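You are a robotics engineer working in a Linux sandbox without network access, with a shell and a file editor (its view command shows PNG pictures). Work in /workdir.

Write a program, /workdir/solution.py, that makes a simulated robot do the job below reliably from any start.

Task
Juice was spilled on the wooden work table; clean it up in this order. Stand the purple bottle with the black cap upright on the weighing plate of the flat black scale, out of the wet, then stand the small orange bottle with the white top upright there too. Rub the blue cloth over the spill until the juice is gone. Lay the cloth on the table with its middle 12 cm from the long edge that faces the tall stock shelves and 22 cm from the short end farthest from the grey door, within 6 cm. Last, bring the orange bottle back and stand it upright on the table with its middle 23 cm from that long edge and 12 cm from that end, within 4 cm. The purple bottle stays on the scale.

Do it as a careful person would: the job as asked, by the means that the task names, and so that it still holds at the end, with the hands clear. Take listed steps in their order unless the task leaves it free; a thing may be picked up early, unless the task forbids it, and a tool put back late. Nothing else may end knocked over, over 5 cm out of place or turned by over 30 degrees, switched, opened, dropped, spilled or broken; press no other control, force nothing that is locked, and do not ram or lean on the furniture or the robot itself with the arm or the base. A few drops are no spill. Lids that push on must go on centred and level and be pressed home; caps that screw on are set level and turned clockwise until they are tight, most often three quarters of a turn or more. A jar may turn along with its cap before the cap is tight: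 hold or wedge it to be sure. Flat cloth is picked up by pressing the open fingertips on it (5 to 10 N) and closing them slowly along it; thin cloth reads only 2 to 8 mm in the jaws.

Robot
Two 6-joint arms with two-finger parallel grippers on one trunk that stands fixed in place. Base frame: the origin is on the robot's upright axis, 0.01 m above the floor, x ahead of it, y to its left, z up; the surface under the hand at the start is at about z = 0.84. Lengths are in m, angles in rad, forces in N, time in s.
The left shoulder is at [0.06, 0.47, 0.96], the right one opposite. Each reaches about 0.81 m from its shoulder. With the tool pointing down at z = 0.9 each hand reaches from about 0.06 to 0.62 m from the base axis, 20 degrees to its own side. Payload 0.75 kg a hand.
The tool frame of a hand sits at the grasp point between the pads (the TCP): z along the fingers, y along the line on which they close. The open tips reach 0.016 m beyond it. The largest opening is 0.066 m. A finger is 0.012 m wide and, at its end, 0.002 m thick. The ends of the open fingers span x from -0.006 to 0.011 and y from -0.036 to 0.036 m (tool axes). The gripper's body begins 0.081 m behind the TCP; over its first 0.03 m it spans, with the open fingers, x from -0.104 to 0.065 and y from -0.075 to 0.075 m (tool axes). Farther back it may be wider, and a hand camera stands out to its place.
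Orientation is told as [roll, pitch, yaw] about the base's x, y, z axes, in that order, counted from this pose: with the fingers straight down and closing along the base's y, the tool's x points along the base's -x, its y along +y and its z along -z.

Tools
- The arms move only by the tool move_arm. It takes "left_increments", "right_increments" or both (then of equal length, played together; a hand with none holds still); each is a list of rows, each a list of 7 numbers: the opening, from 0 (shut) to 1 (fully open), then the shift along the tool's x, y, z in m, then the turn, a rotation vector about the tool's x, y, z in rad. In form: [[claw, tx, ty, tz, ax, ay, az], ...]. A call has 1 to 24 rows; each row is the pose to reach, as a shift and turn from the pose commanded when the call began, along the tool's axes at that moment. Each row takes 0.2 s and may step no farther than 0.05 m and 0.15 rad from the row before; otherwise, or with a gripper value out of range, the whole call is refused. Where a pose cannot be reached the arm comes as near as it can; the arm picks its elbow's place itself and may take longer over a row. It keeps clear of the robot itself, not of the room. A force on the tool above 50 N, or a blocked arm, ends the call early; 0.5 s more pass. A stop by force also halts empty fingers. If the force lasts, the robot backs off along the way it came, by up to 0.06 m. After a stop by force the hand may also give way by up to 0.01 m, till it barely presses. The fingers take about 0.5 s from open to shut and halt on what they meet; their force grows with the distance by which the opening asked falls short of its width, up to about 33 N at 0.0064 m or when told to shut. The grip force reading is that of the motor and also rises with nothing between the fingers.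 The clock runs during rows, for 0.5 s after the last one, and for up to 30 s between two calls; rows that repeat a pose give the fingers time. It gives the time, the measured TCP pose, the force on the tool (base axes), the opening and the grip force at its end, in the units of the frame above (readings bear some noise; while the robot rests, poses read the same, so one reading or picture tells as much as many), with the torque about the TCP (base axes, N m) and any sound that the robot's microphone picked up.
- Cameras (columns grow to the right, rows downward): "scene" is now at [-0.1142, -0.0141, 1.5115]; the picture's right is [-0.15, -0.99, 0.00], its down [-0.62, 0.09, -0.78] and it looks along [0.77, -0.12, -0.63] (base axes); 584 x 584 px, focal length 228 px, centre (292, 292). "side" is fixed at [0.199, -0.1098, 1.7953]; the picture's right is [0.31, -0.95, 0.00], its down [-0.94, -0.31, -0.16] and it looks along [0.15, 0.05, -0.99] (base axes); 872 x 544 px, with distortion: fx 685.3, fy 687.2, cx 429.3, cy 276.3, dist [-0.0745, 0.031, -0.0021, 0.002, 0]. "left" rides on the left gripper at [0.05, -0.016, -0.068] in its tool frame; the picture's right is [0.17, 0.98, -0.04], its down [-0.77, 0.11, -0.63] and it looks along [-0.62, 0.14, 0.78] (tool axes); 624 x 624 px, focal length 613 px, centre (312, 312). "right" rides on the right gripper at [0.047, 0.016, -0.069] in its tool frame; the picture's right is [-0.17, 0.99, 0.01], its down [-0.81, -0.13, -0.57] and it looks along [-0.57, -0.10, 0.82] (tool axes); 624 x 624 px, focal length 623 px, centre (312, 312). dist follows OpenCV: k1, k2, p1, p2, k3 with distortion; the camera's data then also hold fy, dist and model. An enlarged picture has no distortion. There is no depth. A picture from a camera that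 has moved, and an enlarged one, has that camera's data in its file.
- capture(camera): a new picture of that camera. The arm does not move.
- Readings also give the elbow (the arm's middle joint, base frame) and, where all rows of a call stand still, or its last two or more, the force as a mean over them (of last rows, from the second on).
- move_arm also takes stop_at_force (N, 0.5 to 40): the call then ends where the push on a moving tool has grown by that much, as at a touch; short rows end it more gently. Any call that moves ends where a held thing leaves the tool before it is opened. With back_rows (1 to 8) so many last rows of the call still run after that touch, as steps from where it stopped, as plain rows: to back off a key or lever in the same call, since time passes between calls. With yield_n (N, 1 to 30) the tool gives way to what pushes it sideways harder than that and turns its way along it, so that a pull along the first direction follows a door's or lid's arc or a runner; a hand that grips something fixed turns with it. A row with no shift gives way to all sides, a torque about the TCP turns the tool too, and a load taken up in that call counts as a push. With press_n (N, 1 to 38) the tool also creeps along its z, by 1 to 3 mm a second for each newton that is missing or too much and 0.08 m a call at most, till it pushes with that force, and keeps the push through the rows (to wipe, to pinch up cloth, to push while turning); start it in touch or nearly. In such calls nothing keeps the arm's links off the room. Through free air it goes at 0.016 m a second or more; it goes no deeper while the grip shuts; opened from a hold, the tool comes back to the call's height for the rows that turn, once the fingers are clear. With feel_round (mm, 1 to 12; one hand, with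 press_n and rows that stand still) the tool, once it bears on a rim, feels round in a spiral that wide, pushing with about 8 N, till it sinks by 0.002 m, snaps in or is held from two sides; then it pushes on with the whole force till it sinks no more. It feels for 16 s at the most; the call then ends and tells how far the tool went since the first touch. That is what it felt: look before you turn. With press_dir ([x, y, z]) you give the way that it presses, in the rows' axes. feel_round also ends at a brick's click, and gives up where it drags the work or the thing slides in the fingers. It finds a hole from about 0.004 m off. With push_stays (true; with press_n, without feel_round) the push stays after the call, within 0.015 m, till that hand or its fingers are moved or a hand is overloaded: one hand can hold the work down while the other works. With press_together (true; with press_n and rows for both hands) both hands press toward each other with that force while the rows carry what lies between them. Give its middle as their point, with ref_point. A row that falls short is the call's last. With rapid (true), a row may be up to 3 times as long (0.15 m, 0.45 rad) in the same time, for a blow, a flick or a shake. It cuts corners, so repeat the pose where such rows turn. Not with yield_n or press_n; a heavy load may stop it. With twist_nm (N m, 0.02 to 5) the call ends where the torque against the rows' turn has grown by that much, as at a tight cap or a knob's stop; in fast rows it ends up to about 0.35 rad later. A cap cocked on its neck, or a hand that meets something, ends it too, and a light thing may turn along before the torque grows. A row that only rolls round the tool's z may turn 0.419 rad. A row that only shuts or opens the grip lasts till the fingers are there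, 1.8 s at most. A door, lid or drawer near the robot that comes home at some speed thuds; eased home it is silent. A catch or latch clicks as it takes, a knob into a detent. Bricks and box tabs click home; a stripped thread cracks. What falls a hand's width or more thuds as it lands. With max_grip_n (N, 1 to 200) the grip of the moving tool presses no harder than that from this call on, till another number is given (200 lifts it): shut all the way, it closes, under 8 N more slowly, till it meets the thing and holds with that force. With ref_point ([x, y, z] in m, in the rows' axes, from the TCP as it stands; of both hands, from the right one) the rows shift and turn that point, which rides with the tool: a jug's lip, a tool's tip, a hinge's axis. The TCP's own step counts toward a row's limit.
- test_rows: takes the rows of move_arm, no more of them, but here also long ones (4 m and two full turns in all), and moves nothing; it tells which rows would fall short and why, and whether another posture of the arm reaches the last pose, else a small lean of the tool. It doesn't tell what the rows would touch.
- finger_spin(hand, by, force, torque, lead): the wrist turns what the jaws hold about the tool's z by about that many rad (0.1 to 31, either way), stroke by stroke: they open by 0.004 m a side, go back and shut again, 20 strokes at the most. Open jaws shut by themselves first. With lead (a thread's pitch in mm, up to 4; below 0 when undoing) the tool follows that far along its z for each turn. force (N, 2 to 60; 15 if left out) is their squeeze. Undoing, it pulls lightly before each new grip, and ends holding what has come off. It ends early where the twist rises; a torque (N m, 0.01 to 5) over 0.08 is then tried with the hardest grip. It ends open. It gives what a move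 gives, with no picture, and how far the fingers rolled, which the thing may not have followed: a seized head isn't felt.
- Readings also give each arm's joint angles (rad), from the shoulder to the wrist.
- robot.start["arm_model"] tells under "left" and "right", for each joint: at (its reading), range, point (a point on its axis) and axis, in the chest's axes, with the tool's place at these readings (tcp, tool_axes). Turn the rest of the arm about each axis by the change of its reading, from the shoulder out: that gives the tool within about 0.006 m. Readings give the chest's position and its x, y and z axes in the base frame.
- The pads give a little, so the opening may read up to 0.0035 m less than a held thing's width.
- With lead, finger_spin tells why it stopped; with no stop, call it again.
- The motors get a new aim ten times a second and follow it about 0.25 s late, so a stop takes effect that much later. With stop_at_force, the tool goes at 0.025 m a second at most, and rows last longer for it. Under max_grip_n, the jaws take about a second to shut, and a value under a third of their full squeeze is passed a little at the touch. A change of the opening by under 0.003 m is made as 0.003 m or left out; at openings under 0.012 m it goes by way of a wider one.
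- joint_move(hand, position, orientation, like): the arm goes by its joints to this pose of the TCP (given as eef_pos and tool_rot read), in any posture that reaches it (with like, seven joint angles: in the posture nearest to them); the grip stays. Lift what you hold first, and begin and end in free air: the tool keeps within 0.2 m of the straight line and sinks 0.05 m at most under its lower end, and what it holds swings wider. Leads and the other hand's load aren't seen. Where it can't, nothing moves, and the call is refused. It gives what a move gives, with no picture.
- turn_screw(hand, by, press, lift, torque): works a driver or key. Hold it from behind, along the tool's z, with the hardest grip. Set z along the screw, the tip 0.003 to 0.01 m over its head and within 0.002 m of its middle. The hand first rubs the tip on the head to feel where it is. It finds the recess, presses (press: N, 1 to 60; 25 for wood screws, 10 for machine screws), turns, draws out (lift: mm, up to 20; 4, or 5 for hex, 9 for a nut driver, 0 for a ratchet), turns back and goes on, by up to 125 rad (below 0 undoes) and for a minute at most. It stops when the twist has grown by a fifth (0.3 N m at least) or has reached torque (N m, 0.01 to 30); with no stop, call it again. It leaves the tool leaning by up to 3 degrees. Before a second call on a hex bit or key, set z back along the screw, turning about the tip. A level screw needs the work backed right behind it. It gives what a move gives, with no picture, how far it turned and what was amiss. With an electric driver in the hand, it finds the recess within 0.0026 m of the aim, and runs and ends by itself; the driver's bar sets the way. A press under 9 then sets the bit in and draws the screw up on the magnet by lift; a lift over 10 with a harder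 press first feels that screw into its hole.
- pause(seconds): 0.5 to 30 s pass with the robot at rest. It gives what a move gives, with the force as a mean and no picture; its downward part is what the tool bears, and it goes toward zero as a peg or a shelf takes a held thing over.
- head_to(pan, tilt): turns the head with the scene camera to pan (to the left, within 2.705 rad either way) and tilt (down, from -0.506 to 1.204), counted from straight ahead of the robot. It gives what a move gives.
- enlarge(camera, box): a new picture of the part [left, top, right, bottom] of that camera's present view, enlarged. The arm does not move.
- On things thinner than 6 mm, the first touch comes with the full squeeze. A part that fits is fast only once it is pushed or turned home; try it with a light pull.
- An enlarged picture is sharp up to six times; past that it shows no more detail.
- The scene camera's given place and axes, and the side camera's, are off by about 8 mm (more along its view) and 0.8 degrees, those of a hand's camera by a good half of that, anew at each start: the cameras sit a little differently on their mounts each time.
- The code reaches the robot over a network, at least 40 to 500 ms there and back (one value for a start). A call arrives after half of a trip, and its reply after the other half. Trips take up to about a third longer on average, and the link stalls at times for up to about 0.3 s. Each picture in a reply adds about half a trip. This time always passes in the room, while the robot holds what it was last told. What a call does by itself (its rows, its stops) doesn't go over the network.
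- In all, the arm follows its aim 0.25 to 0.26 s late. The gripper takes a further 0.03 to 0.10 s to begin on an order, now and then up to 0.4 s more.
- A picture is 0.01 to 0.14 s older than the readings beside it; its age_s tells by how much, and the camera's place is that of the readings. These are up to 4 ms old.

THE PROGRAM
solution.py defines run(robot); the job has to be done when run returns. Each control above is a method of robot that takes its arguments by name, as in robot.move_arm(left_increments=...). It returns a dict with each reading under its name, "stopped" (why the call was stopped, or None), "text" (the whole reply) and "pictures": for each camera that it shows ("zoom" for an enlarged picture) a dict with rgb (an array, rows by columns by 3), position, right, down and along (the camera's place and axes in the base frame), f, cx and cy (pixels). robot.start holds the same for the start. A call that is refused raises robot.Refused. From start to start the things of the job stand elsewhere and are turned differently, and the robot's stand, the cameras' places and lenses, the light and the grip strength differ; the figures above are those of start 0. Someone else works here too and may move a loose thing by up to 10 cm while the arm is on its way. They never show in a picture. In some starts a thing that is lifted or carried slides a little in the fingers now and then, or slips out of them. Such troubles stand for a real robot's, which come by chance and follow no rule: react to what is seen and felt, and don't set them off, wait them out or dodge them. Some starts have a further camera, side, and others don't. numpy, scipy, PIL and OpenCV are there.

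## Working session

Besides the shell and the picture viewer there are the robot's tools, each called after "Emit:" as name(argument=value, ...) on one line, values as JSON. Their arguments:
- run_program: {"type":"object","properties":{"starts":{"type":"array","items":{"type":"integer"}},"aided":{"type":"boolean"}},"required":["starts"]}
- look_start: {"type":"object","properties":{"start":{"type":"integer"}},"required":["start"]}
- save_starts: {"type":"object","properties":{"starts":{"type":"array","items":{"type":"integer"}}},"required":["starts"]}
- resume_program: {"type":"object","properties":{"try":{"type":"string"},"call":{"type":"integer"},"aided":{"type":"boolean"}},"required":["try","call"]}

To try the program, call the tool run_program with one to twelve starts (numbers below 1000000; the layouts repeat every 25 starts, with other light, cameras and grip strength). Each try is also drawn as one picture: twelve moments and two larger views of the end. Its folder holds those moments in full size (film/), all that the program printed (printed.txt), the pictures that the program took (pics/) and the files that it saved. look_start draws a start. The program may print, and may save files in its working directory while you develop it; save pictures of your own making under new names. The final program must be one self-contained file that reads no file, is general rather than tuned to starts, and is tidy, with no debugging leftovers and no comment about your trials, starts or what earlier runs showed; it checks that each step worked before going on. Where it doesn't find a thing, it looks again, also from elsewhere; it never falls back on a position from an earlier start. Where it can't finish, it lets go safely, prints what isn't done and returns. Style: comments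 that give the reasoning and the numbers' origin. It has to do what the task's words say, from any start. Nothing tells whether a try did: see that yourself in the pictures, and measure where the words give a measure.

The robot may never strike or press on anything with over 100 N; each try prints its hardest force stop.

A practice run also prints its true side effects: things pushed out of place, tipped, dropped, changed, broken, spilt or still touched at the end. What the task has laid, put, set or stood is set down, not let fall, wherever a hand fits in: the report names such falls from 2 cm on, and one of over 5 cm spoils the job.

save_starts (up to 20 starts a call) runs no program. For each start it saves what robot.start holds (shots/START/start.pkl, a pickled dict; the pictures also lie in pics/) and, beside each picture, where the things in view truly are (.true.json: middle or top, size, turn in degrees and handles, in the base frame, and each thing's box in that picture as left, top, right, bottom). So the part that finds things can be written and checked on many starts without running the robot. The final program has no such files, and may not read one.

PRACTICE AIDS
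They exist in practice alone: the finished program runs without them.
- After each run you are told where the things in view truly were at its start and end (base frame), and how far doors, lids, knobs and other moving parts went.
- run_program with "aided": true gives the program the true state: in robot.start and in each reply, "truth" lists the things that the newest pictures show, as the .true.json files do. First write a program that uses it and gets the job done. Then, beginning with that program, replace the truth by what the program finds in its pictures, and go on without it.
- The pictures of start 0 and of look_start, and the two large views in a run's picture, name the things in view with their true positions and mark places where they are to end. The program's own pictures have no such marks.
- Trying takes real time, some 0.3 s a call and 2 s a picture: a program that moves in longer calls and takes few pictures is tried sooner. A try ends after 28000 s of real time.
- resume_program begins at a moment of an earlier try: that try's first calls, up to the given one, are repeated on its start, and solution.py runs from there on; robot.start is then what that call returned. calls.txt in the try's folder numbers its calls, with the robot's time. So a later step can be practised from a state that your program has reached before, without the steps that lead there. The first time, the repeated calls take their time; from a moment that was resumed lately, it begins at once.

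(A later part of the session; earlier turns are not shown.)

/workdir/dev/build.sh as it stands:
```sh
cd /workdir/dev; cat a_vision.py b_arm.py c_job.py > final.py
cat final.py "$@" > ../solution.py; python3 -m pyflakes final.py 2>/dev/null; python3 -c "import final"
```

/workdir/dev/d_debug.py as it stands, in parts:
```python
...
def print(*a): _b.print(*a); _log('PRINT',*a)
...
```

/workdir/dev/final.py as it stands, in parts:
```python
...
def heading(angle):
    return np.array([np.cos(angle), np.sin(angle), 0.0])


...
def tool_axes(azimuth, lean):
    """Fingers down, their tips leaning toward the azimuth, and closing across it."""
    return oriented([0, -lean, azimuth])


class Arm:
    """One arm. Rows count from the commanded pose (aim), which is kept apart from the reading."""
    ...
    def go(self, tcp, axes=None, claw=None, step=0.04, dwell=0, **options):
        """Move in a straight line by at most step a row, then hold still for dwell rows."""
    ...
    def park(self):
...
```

Emit:
run_program(starts=[0,3,8], aided=true)

```text
start 0: the program ran to its end; ended at 104 s after 86 calls; force stops 0; side effects: talc tipped; talc on the floor; talc/cap on the floor; talc was dropped, not set down; picture: runs/012_start0/film.png
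truly, at the start (base frame, m): talc bottle middle [0.333, -0.033, 0.898], turned 146.0 degrees; table scale pan top [0.441, -0.231, 0.858], turned -176.0 degrees; guest shampoo bottle middle [0.49, 0.207, 0.877], turned -144.0 degrees; blue cleaning cloth middle [0.574, 0.022, 0.841], its own corners [[0.646, 0.103, 0.841], [0.499, 0.093, 0.841], [0.505, -0.054, 0.841], [0.652, -0.044, 0.841]], 100% lying open; work table top [1.224, 0.285, 0.84], turned -174.0 degrees; talc cap middle [0.333, -0.033, 0.95], turned 146.0 degrees; table scale tare button middle [0.379, -0.131, 0.859], slid to -0.0 (shut 0.0, open 0.002); guest shampoo flip top middle [0.489, 0.208, 0.919], turned to -0.0 degrees (shut 0.0, open 150.0); table scale middle [0.44, -0.213, 0.849], turned -176.0 degrees
truly, at the end (base frame, m): talc bottle middle [0.366, -0.001, 0.013], turned 18.0 degrees; table scale pan top [0.441, -0.231, 0.858], turned -176.0 degrees; guest shampoo bottle middle [0.49, 0.207, 0.877], turned -144.0 degrees; blue cleaning cloth middle [0.574, 0.022, 0.841], its own corners [[0.646, 0.103, 0.841], [0.499, 0.093, 0.841], [0.505, -0.054, 0.841], [0.652, -0.044, 0.841]], 100% lying open; work table top [1.224, 0.285, 0.84], turned -174.0 degrees; guest shampoo flip top middle [0.489, 0.208, 0.919], turned to -0.0 degrees (shut 0.0, open 150.0); table scale middle [0.44, -0.213, 0.849], turned -176.0 degrees; table scale tare button middle [0.379, -0.131, 0.859], slid to -0.0 (shut 0.0, open 0.002)
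truly, parts that move: table scale tare button slides from 0 (shut) to 2 (open) mm: -0 at the start, -0 to -0 on the way, -0 at the end; guest shampoo flip top turns from 0 (shut) to 150 (open) degrees: -0 at the start, -0 to -0 on the way, -0 at the end; plasters drawer slides from 0 (shut) to 272 (open) mm: 0 at the start, 0 to 0 on the way, 0 at the end
tipped purple 1.2674008456701762
Trying again: the hand is held up on its way
Traceback (most recent call last):
  File "solution.py", line 1200, in run
    try: _run(_Spy(robot))
         ~~~~^^^^^^^^^^^^^
  File "solution.py", line 1219, in _run
    job.clear_purple()
    ~~~~~~~~~~~~~~~~^^
  File "solution.py", line 1106, in clear_purple
    self.stand(PURPLE, lambda: self.table.on_plate(0.03, -0.025), self.weighed, set_down)
    ~~~~~~~~~~^^^^^^^^^^^^^^^^^^^^^^^^^^^^^^^^^^^^^^^^^^^^^^^^^^^^^^^^^^^^^^^^^^^^^^^^^^^
  File "solution.py", line 918, in stand
    seen = self.find_bottle(bottle)
  File "solution.py", line 1178, in _w
    r=f(*a,**k); m=show(r,*a)
  File "solution.py", line 712, in find_bottle
    self.bottles[bottle.colour] = self.search(bottle.colour + " bottle", finder)
                                  ~~~~~~~~~~~^^^^^^^^^^^^^^^^^^^^^^^^^^^^^^^^^^^
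  File "solution.py", line 681, in search
    raise Lost(f"the {name} is nowhere to be seen")
<run_path>.Lost: the purple bottle is nowhere to be seen

start 3: the program ran to its end; ended at 27 s after 22 calls; force stops 0; side effects: talc tipped; picture: runs/012_start3/film.png
truly, at the start (base frame, m): talc bottle middle [0.306, 0.005, 0.914], turned -107.0 degrees; table scale pan top [0.404, -0.22, 0.874], turned 178.0 degrees; guest shampoo bottle middle [0.36, 0.28, 0.893], turned 155.0 degrees; blue cleaning cloth middle [0.546, 0.03, 0.857], its own corners [[0.623, 0.105, 0.857], [0.476, 0.106, 0.857], [0.471, -0.041, 0.857], [0.619, -0.042, 0.857]], 100% lying open; work table top [1.214, 0.244, 0.856], turned -179.0 degrees; talc cap middle [0.306, 0.005, 0.966], turned -107.0 degrees; table scale tare button middle [0.353, -0.114, 0.875], slid to -0.0 (shut 0.0, open 0.002); guest shampoo flip top middle [0.36, 0.282, 0.935], turned to -0.0 degrees (shut 0.0, open 150.0); table scale middle [0.404, -0.202, 0.865], turned 178.0 degrees
truly, at the end (base frame, m): talc bottle middle [0.381, -0.018, 0.879], turned -107.0 degrees; table scale pan top [0.404, -0.22, 0.874], turned 178.0 degrees; guest shampoo bottle middle [0.36, 0.28, 0.893], turned 155.0 degrees; blue cleaning cloth middle [0.546, 0.03, 0.857], its own corners [[0.623, 0.105, 0.857], [0.476, 0.106, 0.857], [0.471, -0.041, 0.857], [0.619, -0.042, 0.857]], 100% lying open; work table top [1.214, 0.244, 0.856], turned -179.0 degrees; guest shampoo flip top middle [0.36, 0.282, 0.935], turned to -0.0 degrees (shut 0.0, open 150.0); table scale middle [0.404, -0.202, 0.865], turned 178.0 degrees; table scale tare button middle [0.353, -0.114, 0.875], slid to -0.0 (shut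 0.0, open 0.002)
truly, parts that move: table scale tare button slides from 0 (shut) to 2 (open) mm: -0 at the start, -0 to -0 on the way, -0 at the end; guest shampoo flip top turns from 0 (shut) to 150 (open) degrees: -0 at the start, -0 to -0 on the way, -0 at the end
tipped purple 0.1933925895069593
Traceback (most recent call last):
  File "solution.py", line 1200, in run
    try: _run(_Spy(robot))
         ~~~~^^^^^^^^^^^^^
  File "solution.py", line 1219, in _run
    job.clear_purple()
    ~~~~~~~~~~~~~~~~^^
  File "solution.py", line 1106, in clear_purple
    self.stand(PURPLE, lambda: self.table.on_plate(0.03, -0.025), self.weighed, set_down)
    ~~~~~~~~~~^^^^^^^^^^^^^^^^^^^^^^^^^^^^^^^^^^^^^^^^^^^^^^^^^^^^^^^^^^^^^^^^^^^^^^^^^^^
  File "solution.py", line 926, in stand
    self.raise_bottle(bottle, seen)
    ~~~~~~~~~~~~~~~~~^^^^^^^^^^^^^^
  File "solution.py", line 900, in raise_bottle
    raise Lost(f"the {bottle.colour} bottle lies out of reach")
<run_path>.Lost: the purple bottle lies out of reach

start 8: the program ran to its end; ended at 134 s after 120 calls; force stops 0; side effects: table shampoo tipped; picture: runs/012_start8/film.png
truly, at the start (base frame, m): talc bottle middle [0.298, 0.043, 0.903], turned 2.0 degrees; table scale pan top [0.38, -0.247, 0.863], turned 180.0 degrees; guest shampoo bottle middle [0.385, 0.248, 0.881], turned 65.0 degrees; blue cleaning cloth middle [0.541, -0.024, 0.845], its own corners [[0.621, 0.047, 0.845], [0.474, 0.055, 0.845], [0.462, -0.092, 0.845], [0.61, -0.1, 0.845]], 100% lying open; work table top [1.218, 0.156, 0.845], turned 178.0 degrees; talc cap middle [0.298, 0.043, 0.955], turned 2.0 degrees; table scale tare button middle [0.325, -0.143, 0.864], slid to -0.0 (shut 0.0, open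 0.002); guest shampoo flip top middle [0.386, 0.248, 0.923], turned to -0.0 degrees (shut 0.0, open 150.0); table scale middle [0.38, -0.229, 0.854], turned 180.0 degrees
truly, at the end (base frame, m): talc bottle middle [0.4, -0.27, 0.921], turned -45.0 degrees; table scale pan top [0.38, -0.247, 0.863], turned 180.0 degrees; guest shampoo bottle middle [0.42, 0.03, 0.859], turned -100.0 degrees; blue cleaning cloth middle [0.541, -0.024, 0.845], its own corners [[0.621, 0.047, 0.845], [0.474, 0.055, 0.845], [0.462, -0.092, 0.845], [0.61, -0.1, 0.845]], 100% lying open; work table top [1.218, 0.156, 0.845], turned 178.0 degrees; talc cap middle [0.4, -0.27, 0.973], turned -45.0 degrees; table scale middle [0.38, -0.229, 0.854], turned 180.0 degrees; table scale tare button middle [0.325, -0.143, 0.864], slid to -0.0 (shut 0.0, open 0.002)
truly, parts that move: table scale tare button slides from 0 (shut) to 2 (open) mm: -0 at the start, -0 to -0 on the way, -0 at the end; guest shampoo flip top turns from 0 (shut) to 150 (open) degrees: -0 at the start, -0 to -0 on the way, 0 at the end; plasters drawer slides from 0 (shut) to 272 (open) mm: 0 at the start, 0 to 0 on the way, 0 at the end; water softener tap turns from 0 (shut) to 90 (open) degrees: 0 at the start, 0 to 0 on the way, 0 at the end
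tipped purple 1.018668477727835
tipped orange 0.37537449692113634
Traceback (most recent call last):
  File "solution.py", line 1200, in run
    try: _run(_Spy(robot))
         ~~~~^^^^^^^^^^^^^
  File "solution.py", line 1222, in _run
    job.clear_orange()
    ~~~~~~~~~~~~~~~~^^
  File "solution.py", line 1109, in clear_orange
    self.stand(ORANGE, lambda: self.table.on_plate(-0.036, 0.02), self.weighed)
    ~~~~~~~~~~^^^^^^^^^^^^^^^^^^^^^^^^^^^^^^^^^^^^^^^^^^^^^^^^^^^^^^^^^^^^^^^^^
  File "solution.py", line 926, in stand
    self.raise_bottle(bottle, seen)
    ~~~~~~~~~~~~~~~~~^^^^^^^^^^^^^^
  File "solution.py", line 900, in raise_bottle
    raise Lost(f"the {bottle.colour} bottle lies out of reach")
<run_path>.Lost: the orange bottle lies out of reach
```

```bash
cd /workdir; sed -n '/tipped/,/Trying/p' runs/012_start0/out.txt | sed -e 's/ O\[.*//' | cut -c1-150; sed -n '/Trying/,$p' runs/012_start0/out.txt | sed -e 's/ O\[.*//' | head -6; echo; sed -n '/tipped/,/set_down<raise/p' runs/012_start8/out.txt | grep -v '\.pic' | sed -e 's/ O\[.*//' | cut -c1-150; grep 'set_down<raise' runs/012_start8/out.txt | sed -e 's/ O\[.*//'
```

```text
  27.5 PRINT tipped purple 1.2674008456701762
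  28.5 .mv r rise<park<search 2 [ 0.338 -0.01   1.038] w 0.066  P[0.385 0.046 0.831]/90
  31.4 .mv r park<search<find_bottle 11 [ 0.325 -0.436  1.114] w 0.066  P[0.385 0.046 0.831]/90
  32.2 .pic 8 scene overview<search<find_bottle
  32.2 .pic 9 scene close_up<finder<search
  32.2 postures upright 0.28 lying 0.70
  32.2 find_bottle purple foot[ 0.355 -0.022  0.873] axis[ 0.44  0.9  -0.05] wrist[ 0.  0. -0.] m=0.70 meas[0.34  0.059] plate[0.228 0.062] P[0.385 0.
  32.2 .pic 10 scene overview<relay_spot<raise_bottle
  32.2 relay_spot [ 0.444 -0.06   0.85 ] [0.387 0.144]
  37.1 .mv l travel<home_in<raise_bottle 12 [0.336 0.09  1.064] w 0.066  P[0.385 0.046 0.831]/90
  38.5 .mv l travel<home_in<raise_bottle 4 [0.365 0.048 0.964] w 0.066  P[0.385 0.046 0.831]/90
  40.0 .mv l calibrate<home_in<raise_bottle 3 [0.365 0.048 0.965] w 0.0259  P[0.385 0.046 0.831]/90
  40.0 .pic 11 left calibrate<home_in<raise_bottle
  42.0 .mv l calibrate<home_in<raise_bottle 3 [0.365 0.047 0.965] w 0.0499  P[0.385 0.046 0.831]/90
  42.0 .pic 12 left calibrate<home_in<raise_bottle
  42.0 calibrate [ 0.003 -0.001 -0.002]
  43.4 .mv l home_in<raise_bottle<stand 2 [0.366 0.047 0.965] w 0.066  P[0.385 0.046 0.831]/90
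  43.4 .pic 13 left home_in<raise_bottle<stand
  43.4 fit_bottle left foot[ 0.359 -0.017  0.88 ] axis[ 0.44  0.9  -0.05] wrist[-0.01  0.03  0.01] m=0.66
  43.4 .pic 14 scene close_up<home_in<raise_bottle
  43.4 fit_bottle scene foot[ 0.354 -0.022  0.873] axis[ 0.44  0.9  -0.05] wrist[-0.  0. -0.] m=0.66
  45.1 .mv l home_in<raise_bottle<stand 3 [0.375 0.044 0.929] w 0.066  P[0.385 0.046 0.831]/90
  45.1 .pic 15 left home_in<raise_bottle<stand
  45.1 fit_bottle left foot[ 0.36  -0.008  0.868] axis[ 0.44  0.9  -0.06] wrist[-0.04  0.01 -0.01] m=0.63
  46.6 .mv l close_on<raise_bottle<stand 3 [0.399 0.072 0.885] w 0.066  P[0.385 0.046 0.831]/90
  47.8 .mv l close_on<raise_bottle<stand 3 [0.397 0.067 0.866] w 0.066  P[0.385 0.046 0.831]/90
  47.8 .pic 16 left close_on<raise_bottle<stand
  47.8 fit_bottle left foot[ 0.359 -0.007  0.865] axis[ 0.44  0.9  -0.04] wrist[-0.04  0.03 -0.02] m=0.61
  49.5 .mv l close_on<raise_bottle<stand 1 [0.396 0.067 0.865] w 0.0466  P[0.386 0.045 0.831]/90
  51.3 .mv l rise<travel<raise_bottle 6 [0.397 0.064 1.048] w 0.0466  P[0.385 0.047 1.011]/89
  52.9 .mv l travel<raise_bottle<stand 24 [0.4   0.059 1.059] w 0.0466  P[0.384 0.049 1.007]/79
  53.9 .mv l travel<raise_bottle<stand 2 [0.405 0.054 1.04 ] w 0.0466  P[0.392 0.042 0.982]/73
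  55.4 .mv l travel<raise_bottle<stand 4 [ 0.361 -0.004  0.988] w 0.0466  P[0.348 -0.016 0.929]/72
  55.4 .pic 17 left check_hold<raise_bottle<stand
  55.4 check_hold foot[0.074 0.002 0.04 ] axis[-0.9  -0.03 -0.43] wrist[-0.04  0.03 -0.02] m=0.72 kept=False base[ 0.309 -0.064  0.959] P[0.348 -0.016
  57.3 .mv l set_down<raise_bottle<stand 4 [ 0.338 -0.03   0.974] w 0.0466  P[0.326 -0.042 0.914]/72
  57.3 PRINT Trying again: the hand is held up on its way
  57.3 PRINT Trying again: the hand is held up on its way
  59.5 .mv l touch_down<let_go<free_hands 8 [ 0.323 -0.048  0.966] w 0.0466  P[0.311 -0.059 0.906]/72
  61.0 .mv l touch_down<let_go<free_hands 4 [ 0.317 -0.057  0.962] w 0.0466  P[0.304 -0.068 0.902]/72
  62.4 .mv l touch_down<let_go<free_hands 4 [ 0.309 -0.065  0.958] w 0.0466  P[0.297 -0.076 0.898]/72
  63.8 .mv l touch_down<let_go<free_hands 4 [ 0.303 -0.073  0.954] w 0.0466  P[0.291 -0.084 0.895]/72
  65.2 .mv l touch_down<let_go<free_hands 4 [ 0.296 -0.083  0.951] w 0.0466  P[0.284 -0.093 0.891]/71

  28.1 PRINT tipped purple 1.018668477727835
  29.1 .mv l rise<park<search 2 [0.32  0.075 1.053] w 0.066  P[0.375 0.115 0.845]/0
  31.6 .mv l park<search<find_bottle 10 [0.324 0.438 1.112] w 0.066  P[0.375 0.115 0.845]/0
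  32.4 postures upright 0.80 lying 0.50
  32.4 find_bottle purple foot[0.387 0.102 0.85 ] axis[-0.01  0.    1.  ] wrist[ 0. -0.  0.] m=0.80 meas[0.205 0.107] plate[0.359 0.002] P[0.375 0.115
  36.6 .mv r travel<home_in<move_bottle 12 [0.343 0.021 1.062] w 0.066  P[0.375 0.115 0.845]/0
  37.6 .mv r travel<home_in<move_bottle 2 [0.351 0.036 1.039] w 0.066  P[0.375 0.115 0.845]/0
  38.9 .mv r calibrate<home_in<move_bottle 3 [0.35  0.036 1.036] w 0.026  P[0.375 0.115 0.845]/0
  40.4 .mv r calibrate<home_in<move_bottle 3 [0.35  0.036 1.036] w 0.05  P[0.375 0.115 0.845]/0
  40.4 calibrate [ 0.004 -0.002 -0.004]
  41.8 .mv r home_in<move_bottle<stand 2 [0.35  0.037 1.032] w 0.066  P[0.375 0.115 0.845]/0
  41.8 fit_bottle right foot[0.382 0.115 0.848] axis[-0.01 -0.    1.  ] wrist[0.03 0.02 0.01] m=0.81
  41.8 fit_bottle scene foot[0.387 0.102 0.85 ] axis[-0.01  0.    1.  ] wrist[ 0. -0.  0.] m=0.81
  43.3 .mv r home_in<move_bottle<stand 3 [0.363 0.078 0.994] w 0.066  P[0.375 0.115 0.845]/0
  43.3 fit_bottle right foot[0.374 0.117 0.85 ] axis[-0.   -0.01  1.  ] wrist[-0.    0.01 -0.06] m=0.79
  44.4 .mv r move_bottle<stand<clear_purple 2 [0.374 0.114 0.984] w 0.066  P[0.375 0.115 0.845]/0
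  45.8 .mv r close_on<move_bottle<stand 4 [0.368 0.104 0.893] w 0.066  P[0.375 0.115 0.845]/0
  47.2 .mv r close_on<move_bottle<stand 4 [0.373 0.113 0.9  ] w 0.066  P[0.375 0.115 0.845]/0
  47.2 fit_bottle right foot[0.373 0.117 0.851] axis[-0. -0.  1.] wrist[-0.01  0.01 -0.08] m=0.78
  48.1 .mv r trim<close_on<move_bottle 1 [0.374 0.117 0.911] w 0.066  P[0.375 0.115 0.845]/0
  49.7 .mv r close_on<move_bottle<stand 1 [0.374 0.118 0.911] w 0.0454  P[0.376 0.114 0.845]/0
  51.6 .mv r carry<move_bottle<stand 4 [0.374 0.118 0.953] w 0.0445  P[0.375 0.114 0.867]/0
  51.6 check_hold foot[ 0.042 -0.     0.07 ] axis[-0.48 -0.   -0.88] wrist[-0.01  0.01 -0.08] m=0.72 kept=False base[0.375 0.118 0.871] P[0.375 0.114 
  53.1 .mv r glide<carry<move_bottle 2 [0.375 0.119 0.968] w 0.0445  P[0.376 0.115 0.882]/0
  55.0 .mv r glide<carry<move_bottle 7 [0.379 0.025 0.944] w 0.0445  P[0.379 0.019 0.858]/2
  55.0 check_hold foot[ 0.042 -0.     0.071] axis[-0.48 -0.   -0.88] wrist[-0.01  0.01 -0.08] m=0.73 kept=False base[0.378 0.022 0.862] P[0.378 0.019 
  56.5 .mv r glide<carry<move_bottle 2 [0.38  0.023 0.963] w 0.0445  P[0.379 0.018 0.876]/2
  58.5 .mv r glide<carry<move_bottle 7 [ 0.387 -0.071  0.97 ] w 0.0445  P[0.386 -0.076 0.885]/1
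  58.5 check_hold foot[ 0.042 -0.     0.071] axis[-0.48 -0.   -0.88] wrist[-0.01  0.01 -0.08] m=0.70 kept=False base[ 0.387 -0.073  0.888] P[0.386 -0.
  61.0 .mv r glide<carry<move_bottle 7 [ 0.395 -0.17   0.977] w 0.0445  P[0.393 -0.174 0.892]/1
  61.0 check_hold foot[ 0.042 -0.     0.071] axis[-0.49 -0.   -0.87] wrist[-0.01  0.01 -0.08] m=0.71 kept=False base[ 0.394 -0.171  0.894] P[0.393 -0.
  63.6 .mv r glide<carry<move_bottle 7 [ 0.401 -0.267  0.982] w 0.0445  P[0.399 -0.270 0.896]/0
  63.6 check_hold foot[ 0.043 -0.     0.071] axis[-0.49 -0.   -0.87] wrist[-0.01  0.01 -0.08] m=0.69 kept=False base[ 0.4   -0.268  0.899] P[0.399 -0.
  65.5 .mv r set_down<carry<move_bottle 4 [ 0.401 -0.267  0.962] w 0.0445  P[0.399 -0.270 0.877]/1
  67.7 .mv r touch_down<set_down<carry 8 [ 0.401 -0.267  0.95 ] w 0.0445  P[0.399 -0.270 0.865]/1
  69.1 .mv r touch_down<set_down<carry 4 [ 0.401 -0.267  0.948] w 0.0445  P[0.399 -0.270 0.863]/1
  70.5 .mv r touch_down<set_down<carry 4 [ 0.401 -0.267  0.948] w 0.0444  P[0.400 -0.270 0.863]/1
  71.2 .mv r set_down<carry<move_bottle 1 [ 0.401 -0.267  0.948] w 0.0444  P[0.400 -0.270 0.863]/1
  72.8 .mv r work_fingers<set_down<carry 5 [ 0.402 -0.268  0.947] w 0.066  P[0.400 -0.270 0.863]/0
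  74.4 .mv r set_down<carry<move_bottle 5 [ 0.368 -0.286  1.042] w 0.066  P[0.400 -0.270 0.863]/0
  75.2 .mv r rise<park<search 1 [ 0.368 -0.286  1.055] w 0.066  P[0.400 -0.270 0.863]/0
  77.4 .mv r park<search<find_bottle 8 [ 0.319 -0.44   1.118] w 0.066  P[0.400 -0.270 0.863]/0
  78.2 postures upright 0.76 lying 0.50
  78.2 find_bottle purple foot[ 0.41  -0.278  0.868] axis[-0.01  0.    1.  ] wrist[-0.  0. -0.] m=0.76 meas[0.584 0.142] plate[-0.021 -0.025] P[0.400 
  78.2 postures upright 0.78 lying 0.67
  78.2 find_bottle orange foot[0.395 0.233 0.85 ] axis[0.02 0.   1.  ] wrist[ 0. -0.  0.] m=0.78 meas[0.074 0.111] plate[ 0.49  -0.004] P[0.400 -0.270
  78.2 relay_spot [ 0.352 -0.032  0.85 ] [0.34  0.077]
  82.9 .mv l travel<home_in<move_bottle 7 [0.286 0.312 1.065] w 0.066  P[0.400 -0.270 0.863]/0
  84.3 .mv l travel<home_in<move_bottle 4 [0.319 0.285 0.981] w 0.066  P[0.400 -0.270 0.863]/0
  85.9 .mv l calibrate<home_in<move_bottle 3 [0.319 0.286 0.979] w 0.026  P[0.400 -0.270 0.863]/0
  87.4 .mv l calibrate<home_in<move_bottle 3 [0.319 0.286 0.978] w 0.05  P[0.400 -0.270 0.863]/0
  87.4 calibrate [-0.    -0.002  0.005]
  88.7 .mv l home_in<move_bottle<run 2 [0.319 0.286 0.978] w 0.066  P[0.400 -0.270 0.863]/0
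  88.7 fit_bottle left foot[0.384 0.252 0.845] axis[0.02 0.   1.  ] wrist[-0.03 -0.02  0.02] m=0.80
  88.7 fit_bottle scene foot[0.394 0.233 0.85 ] axis[0.03 0.   1.  ] wrist[ 0. -0.  0.] m=0.78
  90.4 .mv l home_in<move_bottle<run 4 [0.342 0.281 0.92 ] w 0.066  P[0.400 -0.270 0.863]/0
  90.4 fit_bottle left foot[0.387 0.254 0.845] axis[ 0.01 -0.    1.  ] wrist[-0.04 -0.03  0.03] m=0.80
  91.8 .mv l close_on<move_bottle<run 3 [0.376 0.26  0.891] w 0.066  P[0.400 -0.270 0.863]/0
  93.2 .mv l close_on<move_bottle<run 4 [0.383 0.256 0.872] w 0.066  P[0.400 -0.270 0.863]/0
  93.2 fit_bottle left foot[0.387 0.252 0.844] axis[0. 0. 1.] wrist[-0.03 -0.01  0.04] m=0.76
  94.2 .mv l trim<close_on<move_bottle 1 [0.387 0.253 0.874] w 0.066  P[0.400 -0.270 0.863]/0
  96.1 .mv l close_on<move_bottle<run 1 [0.388 0.252 0.875] w 0.0319  P[0.400 -0.270 0.863]/0
  97.5 .mv l carry<move_bottle<run 4 [0.386 0.253 0.904] w 0.0319  P[0.400 -0.270 0.863]/0
  97.5 check_hold foot[0.01  0.001 0.028] axis[-0.31 -0.02 -0.95] wrist[-0.03 -0.01  0.04] m=0.66 kept=False base[0.386 0.254 0.875] P[0.400 -0.270 0.
  99.8 .mv l glide<carry<move_bottle 7 [0.372 0.168 0.9  ] w 0.0317  P[0.400 -0.270 0.863]/0
  99.8 check_hold foot[0.011 0.001 0.03 ] axis[-0.31 -0.04 -0.95] wrist[-0.03 -0.01  0.04] m=0.71 kept=False base[0.373 0.169 0.869] P[0.400 -0.270 0.
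 102.2 .mv l glide<carry<move_bottle 7 [0.358 0.08  0.902] w 0.0317  P[0.400 -0.270 0.863]/0
 102.2 check_hold foot[0.012 0.001 0.032] axis[-0.31 -0.04 -0.95] wrist[-0.03 -0.01  0.04] m=0.75 kept=False base[0.358 0.081 0.868] P[0.400 -0.270 0.
 104.6 .mv l glide<carry<move_bottle 7 [ 0.343 -0.008  0.902] w 0.0317  P[0.400 -0.270 0.863]/0
 104.6 check_hold foot[0.012 0.001 0.031] axis[-0.31 -0.04 -0.95] wrist[-0.03 -0.01  0.04] m=0.72 kept=False base[ 0.344 -0.007  0.869] P[0.400 -0.270
 106.1 .mv l set_down<carry<move_bottle 3 [ 0.344 -0.01   0.887] w 0.0317  P[0.400 -0.270 0.863]/0
 108.3 .mv l touch_down<set_down<carry 8 [ 0.345 -0.012  0.88 ] w 0.0317  P[0.400 -0.270 0.863]/0
 109.6 .mv l touch_down<set_down<carry 4 [ 0.345 -0.012  0.88 ] w 0.0317  P[0.400 -0.270 0.863]/0
 110.4 .mv l set_down<carry<move_bottle 1 [ 0.345 -0.012  0.88 ] w 0.0317  P[0.400 -0.270 0.863]/0
 112.6 .mv l work_fingers<set_down<carry 5 [ 0.344 -0.01   0.878] w 0.066  P[0.400 -0.270 0.863]/0
 114.4 .mv l set_down<carry<move_bottle 6 [0.325 0.025 0.975] w 0.066  P[0.400 -0.270 0.863]/0
 115.4 .mv l rise<park<search 2 [0.326 0.022 1.046] w 0.066  P[0.400 -0.270 0.863]/0
 118.2 .mv l park<search<find_bottle 11 [0.323 0.438 1.113] w 0.066  P[0.400 -0.270 0.863]/0
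 119.0 postures upright 0.77 lying 0.60
 119.0 find_bottle orange foot[ 0.351 -0.026  0.85 ] axis[ 0.01 -0.    1.  ] wrist[-0. -0.  0.] m=0.77 meas[0.334 0.076] plate[0.23  0.037] P[0.400 -0
 122.7 .mv r travel<run 9 [ 0.265 -0.102  1.064] w 0.013  P[0.400 -0.270 0.863]/0
 124.4 .mv r travel<run 6 [ 0.298 -0.037  0.918] w 0.013  P[0.400 -0.270 0.863]/0
 128.0 .mv r run 15 [ 0.377 -0.002  0.917] w 0.013  P[0.400 -0.270 0.863]/0
 129.0 .mv r run 2 [ 0.378 -0.002  0.959] w 0.0655  P[0.400 -0.270 0.863]/0
 129.0 PRINT tipped orange 0.37537449692113634
 130.2 .mv r rise<park<search 3 [ 0.364 -0.024  1.04 ] w 0.0655  P[0.400 -0.270 0.863]/0
 133.0 .mv r park<search<find_bottle 11 [ 0.323 -0.439  1.115] w 0.0655  P[0.400 -0.270 0.863]/0
 133.8 postures upright 0.33 lying 0.63
 133.8 find_bottle orange foot[0.4   0.002 0.866] axis[ 0.91  0.41 -0.11] wrist[ 0.  0. -0.] m=0.63 meas[0.304 0.123] plate[ 0.26  -0.012] P[0.400 -0.
 133.8 PRINT Traceback (most recent call last):
  File "solution.py", line 1200, in run
    try: _run(_Spy(robot))
         ~~~~^^^^^^^^^^^^^
  File "solution.py", line 1222, in _run
    job.clear_orange()
    ~~~~~~~~~~~~~~~~^^
  File "solution.py", line 1109, in clear_orange
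    self.stand(ORANGE, lambda: self.table.on_plate(-0.036, 0.02), self.weighed)
    ~~~~~~~~~~^^^^^^^^^^^^^^^^^^^^^^^^^^^^^^^^^^^^^^^^^^^^^^^^^^^^^^^^^^^^^^^^^
  File "solution.py", line 926, in stand
    self.raise_bottle(bottle, seen)
    ~~~~~~~~~~~~~~~~~^^^^^^^^^^^^^^
  File "solution.py", line 900, in raise_bottle
    raise Lost(f"the {bottle.colour} bottle lies out of reach")
<run_path>.Lost: the orange bottle lies out of reach
```

```bash
cd /workdir; sed -n '36,44p' runs/012_start0/calls.txt | cut -c1-400; sed -n '30,34p' runs/012_start8/calls.txt | cut -c1-400; grep -ho 'fell short.*\|falls short.*\|out of reach.*\|could not.*' runs/00*/printed.txt runs/00*/out.txt 2>/dev/null | cut -c1-250| sort | uniq -c | sort -rn | head -5
```

```text
36 43.5 s capture
37 43.8 s enlarge
38 45.1 s move_arm
39 45.2 s capture
40 46.6 s move_arm
41 47.8 s move_arm
42 47.9 s capture
43 49.5 s move_arm
44 51.3 s move_arm
30 38.9 s move_arm
31 39.0 s capture
32 40.4 s move_arm
33 40.5 s capture
34 41.8 s move_arm
      1 out of reach, approached as far as the arm can: row 9 (row 9: the arm is stretched; short by 0.011 m and 0.017 rad)']
      1 out of reach, approached as far as the arm can: row 4 (row 4: the arm is stretched; short by 0.02 m and 0.0 rad)']
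```

```bash
cd /workdir/dev; cat > d_probe.py <<'E'

def run(robot):
    np.set_printoptions(precision=3, suppress=True)
    class S:
        start=robot.start; Refused=robot.Refused
        def joint_move(s,**k):
            r=robot.joint_move(**k); print('JM',r['text'].split('\n')[0],r['left_eef_pos'],r['left_joint angles']); return r
        def move_arm(s,**k):
            t=robot.test_rows(**{a:b for a,b in k.items() if 'incr' in a})
            r=robot.move_arm(**k)
            print('TEST',{a:b for a,b in t.items() if a!='pictures'})
            print('MOVE',[l for l in r['text'].split('\n') if not l.startswith(('left_','right_','chest','head'))],[k for k in r if k not in robot.start],r['left_eef_pos'],r['left_tool_rot'],r['left_joint angles']); return r
    a=Arm(S(),'left')
    a.go(np.array([0.4,0.06,1.07]),tool_axes(-0.88,0)); print('aim',a.aim)
    a.go(a.aim+0.14*heading(-0.88)); print('aim',a.aim)
    a.go(a.aim-0.14*heading(-0.88)); print('aim',a.aim)
    a.park()
    a.go(np.array([0.397,0.064,1.07]),tool_axes(1.12,-0.45)); print('aim',a.aim)
    a.go(np.array([0.41,-0.02,1.07]),tool_axes(-0.94,1.12)); print('aim',a.aim)
E
sh build.sh d_probe.py
```

```text
(no output)
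```

Emit:
run_program(starts=[0], aided=true)

```text
start 0: the program ran to its end; ended at 15 s after 15 calls; force stops 0; side effects: none; picture: runs/013_start0/film.png
truly, at the start (base frame, m): talc bottle middle [0.333, -0.033, 0.898], turned 146.0 degrees; table scale pan top [0.441, -0.231, 0.858], turned -176.0 degrees; guest shampoo bottle middle [0.49, 0.207, 0.877], turned -144.0 degrees; blue cleaning cloth middle [0.574, 0.022, 0.841], its own corners [[0.646, 0.103, 0.841], [0.499, 0.093, 0.841], [0.505, -0.054, 0.841], [0.652, -0.044, 0.841]], 100% lying open; work table top [1.224, 0.285, 0.84], turned -174.0 degrees; talc cap middle [0.333, -0.033, 0.95], turned 146.0 degrees; table scale tare button middle [0.379, -0.131, 0.859], slid to -0.0 (shut 0.0, open 0.002); guest shampoo flip top middle [0.489, 0.208, 0.919], turned to -0.0 degrees (shut 0.0, open 150.0); table scale middle [0.44, -0.213, 0.849], turned -176.0 degrees
truly, at the end (base frame, m): talc bottle middle [0.333, -0.033, 0.898], turned 146.0 degrees; table scale pan top [0.441, -0.231, 0.858], turned -176.0 degrees; guest shampoo bottle middle [0.49, 0.207, 0.877], turned -144.0 degrees; blue cleaning cloth middle [0.574, 0.022, 0.841], its own corners [[0.646, 0.103, 0.841], [0.499, 0.093, 0.841], [0.505, -0.054, 0.841], [0.652, -0.044, 0.841]], 100% lying open; talc cap middle [0.333, -0.033, 0.95], turned 146.0 degrees; guest shampoo flip top middle [0.489, 0.208, 0.919], turned to -0.0 degrees (shut 0.0, open 150.0); table scale tare button middle [0.379, -0.131, 0.859], slid to -0.0 (shut 0.0, open 0.002); table scale middle [0.44, -0.213, 0.849], turned -176.0 degrees; face cream lid middle [0.794, 0.067, 0.883], turned -174.0 degrees; face cream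 jar middle [0.794, 0.067, 0.863], turned -174.0 degrees
truly, parts that move: table scale tare button slides from 0 (shut) to 2 (open) mm: -0 at the start, -0 to -0 on the way, -0 at the end; guest shampoo flip top turns from 0 (shut) to 150 (open) degrees: -0 at the start, -0 to -0 on the way, -0 at the end
 far as the arm can: row 4 (row 4: the arm is stretched; short by 0.005 m and 0.105 rad)', "left joints allow a turn about the tool's z of: [4.887, -1.222]"] ['left hand out of reach, approached as far as the arm can', "left joints allow a turn about the tool's z of"] [0.3982, 0.0566, 1.0594] [0.022, 0.269, 0.899] [0.785, 0.82, 0.0, 0.297, 0.298, 1.997, 1.808]
TEST {'stopped': None, 'text': 'every row is in reach', 'every row is in reach': '', 'truth': [{'name': 'talc bottle', 'centre': [0.333, -0.033, 0.898], 'size': [0.048, 0.046, 0.116], 'yaw': 146.0, 'tilt': 0, 'foot_top_z': [0.84, 0.956]}, {'name': 'table scale pan', 'top': [0.441, -0.231, 0.858], 'size': [0.146, 0.14], 'yaw': -176.0}, {'name': 'guest shampoo bottle', 'centre': [0.49, 0.207, 0.877], 'size': [0.033, 0.033, 0.074], 'yaw': -144.0, 'tilt': 0, 'foot_top_z': [0.84, 0.914]}, {'name': 'blue cleaning cloth', 'centre': [0.574, 0.022, 0.841], 'corners': [[0.652, -0.044, 0.841], [0.646, 0.103, 0.841], [0.499, 0.093, 0.841], [0.505, -0.054, 0.841]], 'top_z': 0.843, 'own_corners': [[0.646, 0.103, 0.841], [0.499, 0.093, 0.841], [0.505, -0.054, 0.841], [0.652, -0.044, 0.841]], 'lies_open': 1.0}, {'name': 'work table', 'top': [1.224, 0.285, 0.84], 'size': [1.7, 0.22], 'yaw': -174.0}, {'name': 'talc cap', 'centre': [0.333, -0.033, 0.95], 'size': [0.038, 0.038, 0.02], 'yaw': 146.0, 'tilt': 0, 'foot_top_z': [0.94, 0.96]}, {'name': 'table scale tare button', 'centre': [0.379, -0.131, 0.859], 'handles': [[0.379, -0.131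, 0.861]], 'moves': 'slides', 'axis': [0.0, 0.0, -1.0], 'now': -0.0, 'shut_open': [0.0, 0.002]}, {'name': 'guest shampoo flip top', 'centre': [0.489, 0.208, 0.919], 'handles': [[0.482, 0.217, 0.921]], 'moves': 'turns', 'axis': [0.81, 0.59, 0.0], 'pivot': [0.496, 0.199, 0.915], 'now': -0.0, 'shut_open': [0.0, 150.0]}, {'name': 'table scale', 'centre': [0.44, -0.213, 0.849], 'size': [0.17, 0.22, 0.018], 'yaw': -176.0, 'tilt': 0, 'foot_top_z': [0.84, 0.858]}, {'name': 'face cream lid', 'centre': [0.794, 0.067, 0.883], 'size': [0.058, 0.058, 0.014], 'yaw': -174.0, 'tilt': 0, 'foot_top_z': [0.876, 0.89]}, {'name': 'face cream jar', 'centre': [0.794, 0.067, 0.863], 'size': [0.06, 0.057, 0.046], 'yaw': -174.0, 'tilt': 0, 'foot_top_z': [0.84, 0.886]}]}
MOVE ['t: 15.0', "left joints allow a turn about the tool's z of: [4.712, -1.222]"] ["left joints allow a turn about the tool's z of"] [0.4051, 0.0516, 1.0424] [-0.115, 0.145, 0.825] [0.833, 0.63, 0.0, 0.7, 0.134, 1.682, 1.689]
aim [ 0.41 -0.02  1.07]
```

```bash
cd /workdir; sed -e "s/'truth'.*//" runs/013_start0/printed.txt | cut -c1-700
```

```text
TEST {'stopped': None, 'text': 'left hand would fall short: row 7 (row 7: the arm is stretched; short by 0.013 m and 0.07 rad; no clear posture reaches the last pose from here; it does with the tool turned by [-0.052, -0.524, 0.0] rad about the base axes)', 'left hand would fall short': 'row 7 (row 7: the arm is stretched; short by 0.013 m and 0.07 rad; no clear posture reaches the last pose from here; it does with the tool turned by [-0.052, -0.524, 0.0] rad about the base axes)', 
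MOVE ['t: 2.2', 'left hand out of reach, approached as far as the arm can: row 7 (row 7: the arm is stretched; short by 0.014 m and 0.087 rad)', "left joints allow a turn about the tool's z of: [3.142, -2.967]"] ['left hand out of reach, approached as far as the arm can', "left joints allow a turn about the tool's z of"] [0.3926, 0.071, 1.0724] [0.0, -0.004, -0.796] [0.876, 0.808, 0.0, 0.246, 0.0, 2.086, 0.079]
aim [0.4  0.06 1.07]
TEST {'stopped': None, 'text': 'left hand would fall short: row 1, 2, 3, 4 (row 1: the arm is stretched; short by 0.034 m and 0.0 rad; no clear posture reaches the last pose from here)', 'left hand would fall short': 'row 1, 2, 3, 4 (row 1: the arm is stretched; short by 0.034 m and 0.0 rad; no clear posture reaches the last pose from here)', 
MOVE ['t: 3.1', 'left hand out of reach, approached as far as the arm can: row 1 (row 1: the arm is stretched; short by 0.035 m and 0.0 rad)', "left joints allow a turn about the tool's z of: [3.142, -2.967]"] ['left hand out of reach, approached as far as the arm can', "left joints allow a turn about the tool's z of"] [0.3926, 0.0709, 1.0725] [0.0, -0.004, -0.798] [0.876, 0.81, 0.0, 0.243, 0.0, 2.086, 0.079]
aim [ 0.489 -0.048  1.07 ]
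TEST {'stopped': None, 'text': 'every row is in reach', 'every row is in reach': '', 
MOVE ['t: 4.9', "left joints allow a turn about the tool's z of: [3.142, -2.967]"] ["left joints allow a turn about the tool's z of"] [0.2986, 0.1682, 1.064] [0.001, 0.016, -0.803] [0.902, 0.096, 0.0, 1.438, -0.002, 1.623, 0.099]
aim [0.4  0.06 1.07]
TEST {'stopped': None, 'text': 'every row is in reach', 'every row is in reach': '', 
MOVE ['t: 7.6', "left joints allow a turn about the tool's z of: [2.443, -3.491]"] ["left joints allow a turn about the tool's z of"] [0.1825, 0.5423, 1.115] [-0.021, -0.002, 0.071] [-0.559, -0.684, 0.0, 1.969, 0.019, 1.866, -0.482]
JM t: 9.2 [0.317, 0.4414, 1.1154] [0.11, -0.304, 0.0, 1.703, 0.002, 1.763, 0.11]
TEST {'stopped': None, 'text': 'every row is in reach', 'every row is in reach': '', 
MOVE ['t: 12.4', "left joints allow a turn about the tool's z of: [4.887, -1.047]"] ["left joints allow a turn about the tool's z of"] [0.3964, 0.0679, 1.0616] [0.022, 0.44, 1.129] [0.716, 0.534, 0.0, 0.855, 0.431, 1.642, 1.894]
aim [0.397 0.064 1.07 ]
TEST {'stopped': None, 'text': 'left hand would fall short: row 4, 5, 6, 7, 8, 9, 10, 11, 12, 13, 14, 15 (row 4: the arm is stretched; short by 0.005 m and 0.105 rad; another posture of the arm reaches the last pose)', 'left hand would fall short': 'row 4, 5, 6, 7, 8, 9, 10, 11, 12, 13, 14, 15 (row 4: the arm is stretched; short by 0.005 m and 0.105 rad; another posture of the arm reaches the last pose)', 
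MOVE ['t: 13.9', 'left hand out of reach, approached as far as the arm can: row 4 (row 4: the arm is stretched; short by 0.005 m and 0.105 rad)', "left joints allow a turn about the tool's z of: [4.887, -1.222]"] ['left hand out of reach, approached as far as the arm can', "left joints allow a turn about the tool's z of"] [0.3982, 0.0566, 1.0594] [0.022, 0.269, 0.899] [0.785, 0.82, 0.0, 0.297, 0.298, 1.997, 1.808]
TEST {'stopped': None, 'text': 'every row is in reach', 'every row is in reach': '', 
MOVE ['t: 15.0', "left joints allow a turn about the tool's z of: [4.712, -1.222]"] ["left joints allow a turn about the tool's z of"] [0.4051, 0.0516, 1.0424] [-0.115, 0.145, 0.825] [0.833, 0.63, 0.0, 0.7, 0.134, 1.682, 1.689]
aim [ 0.41 -0.02  1.07]
```

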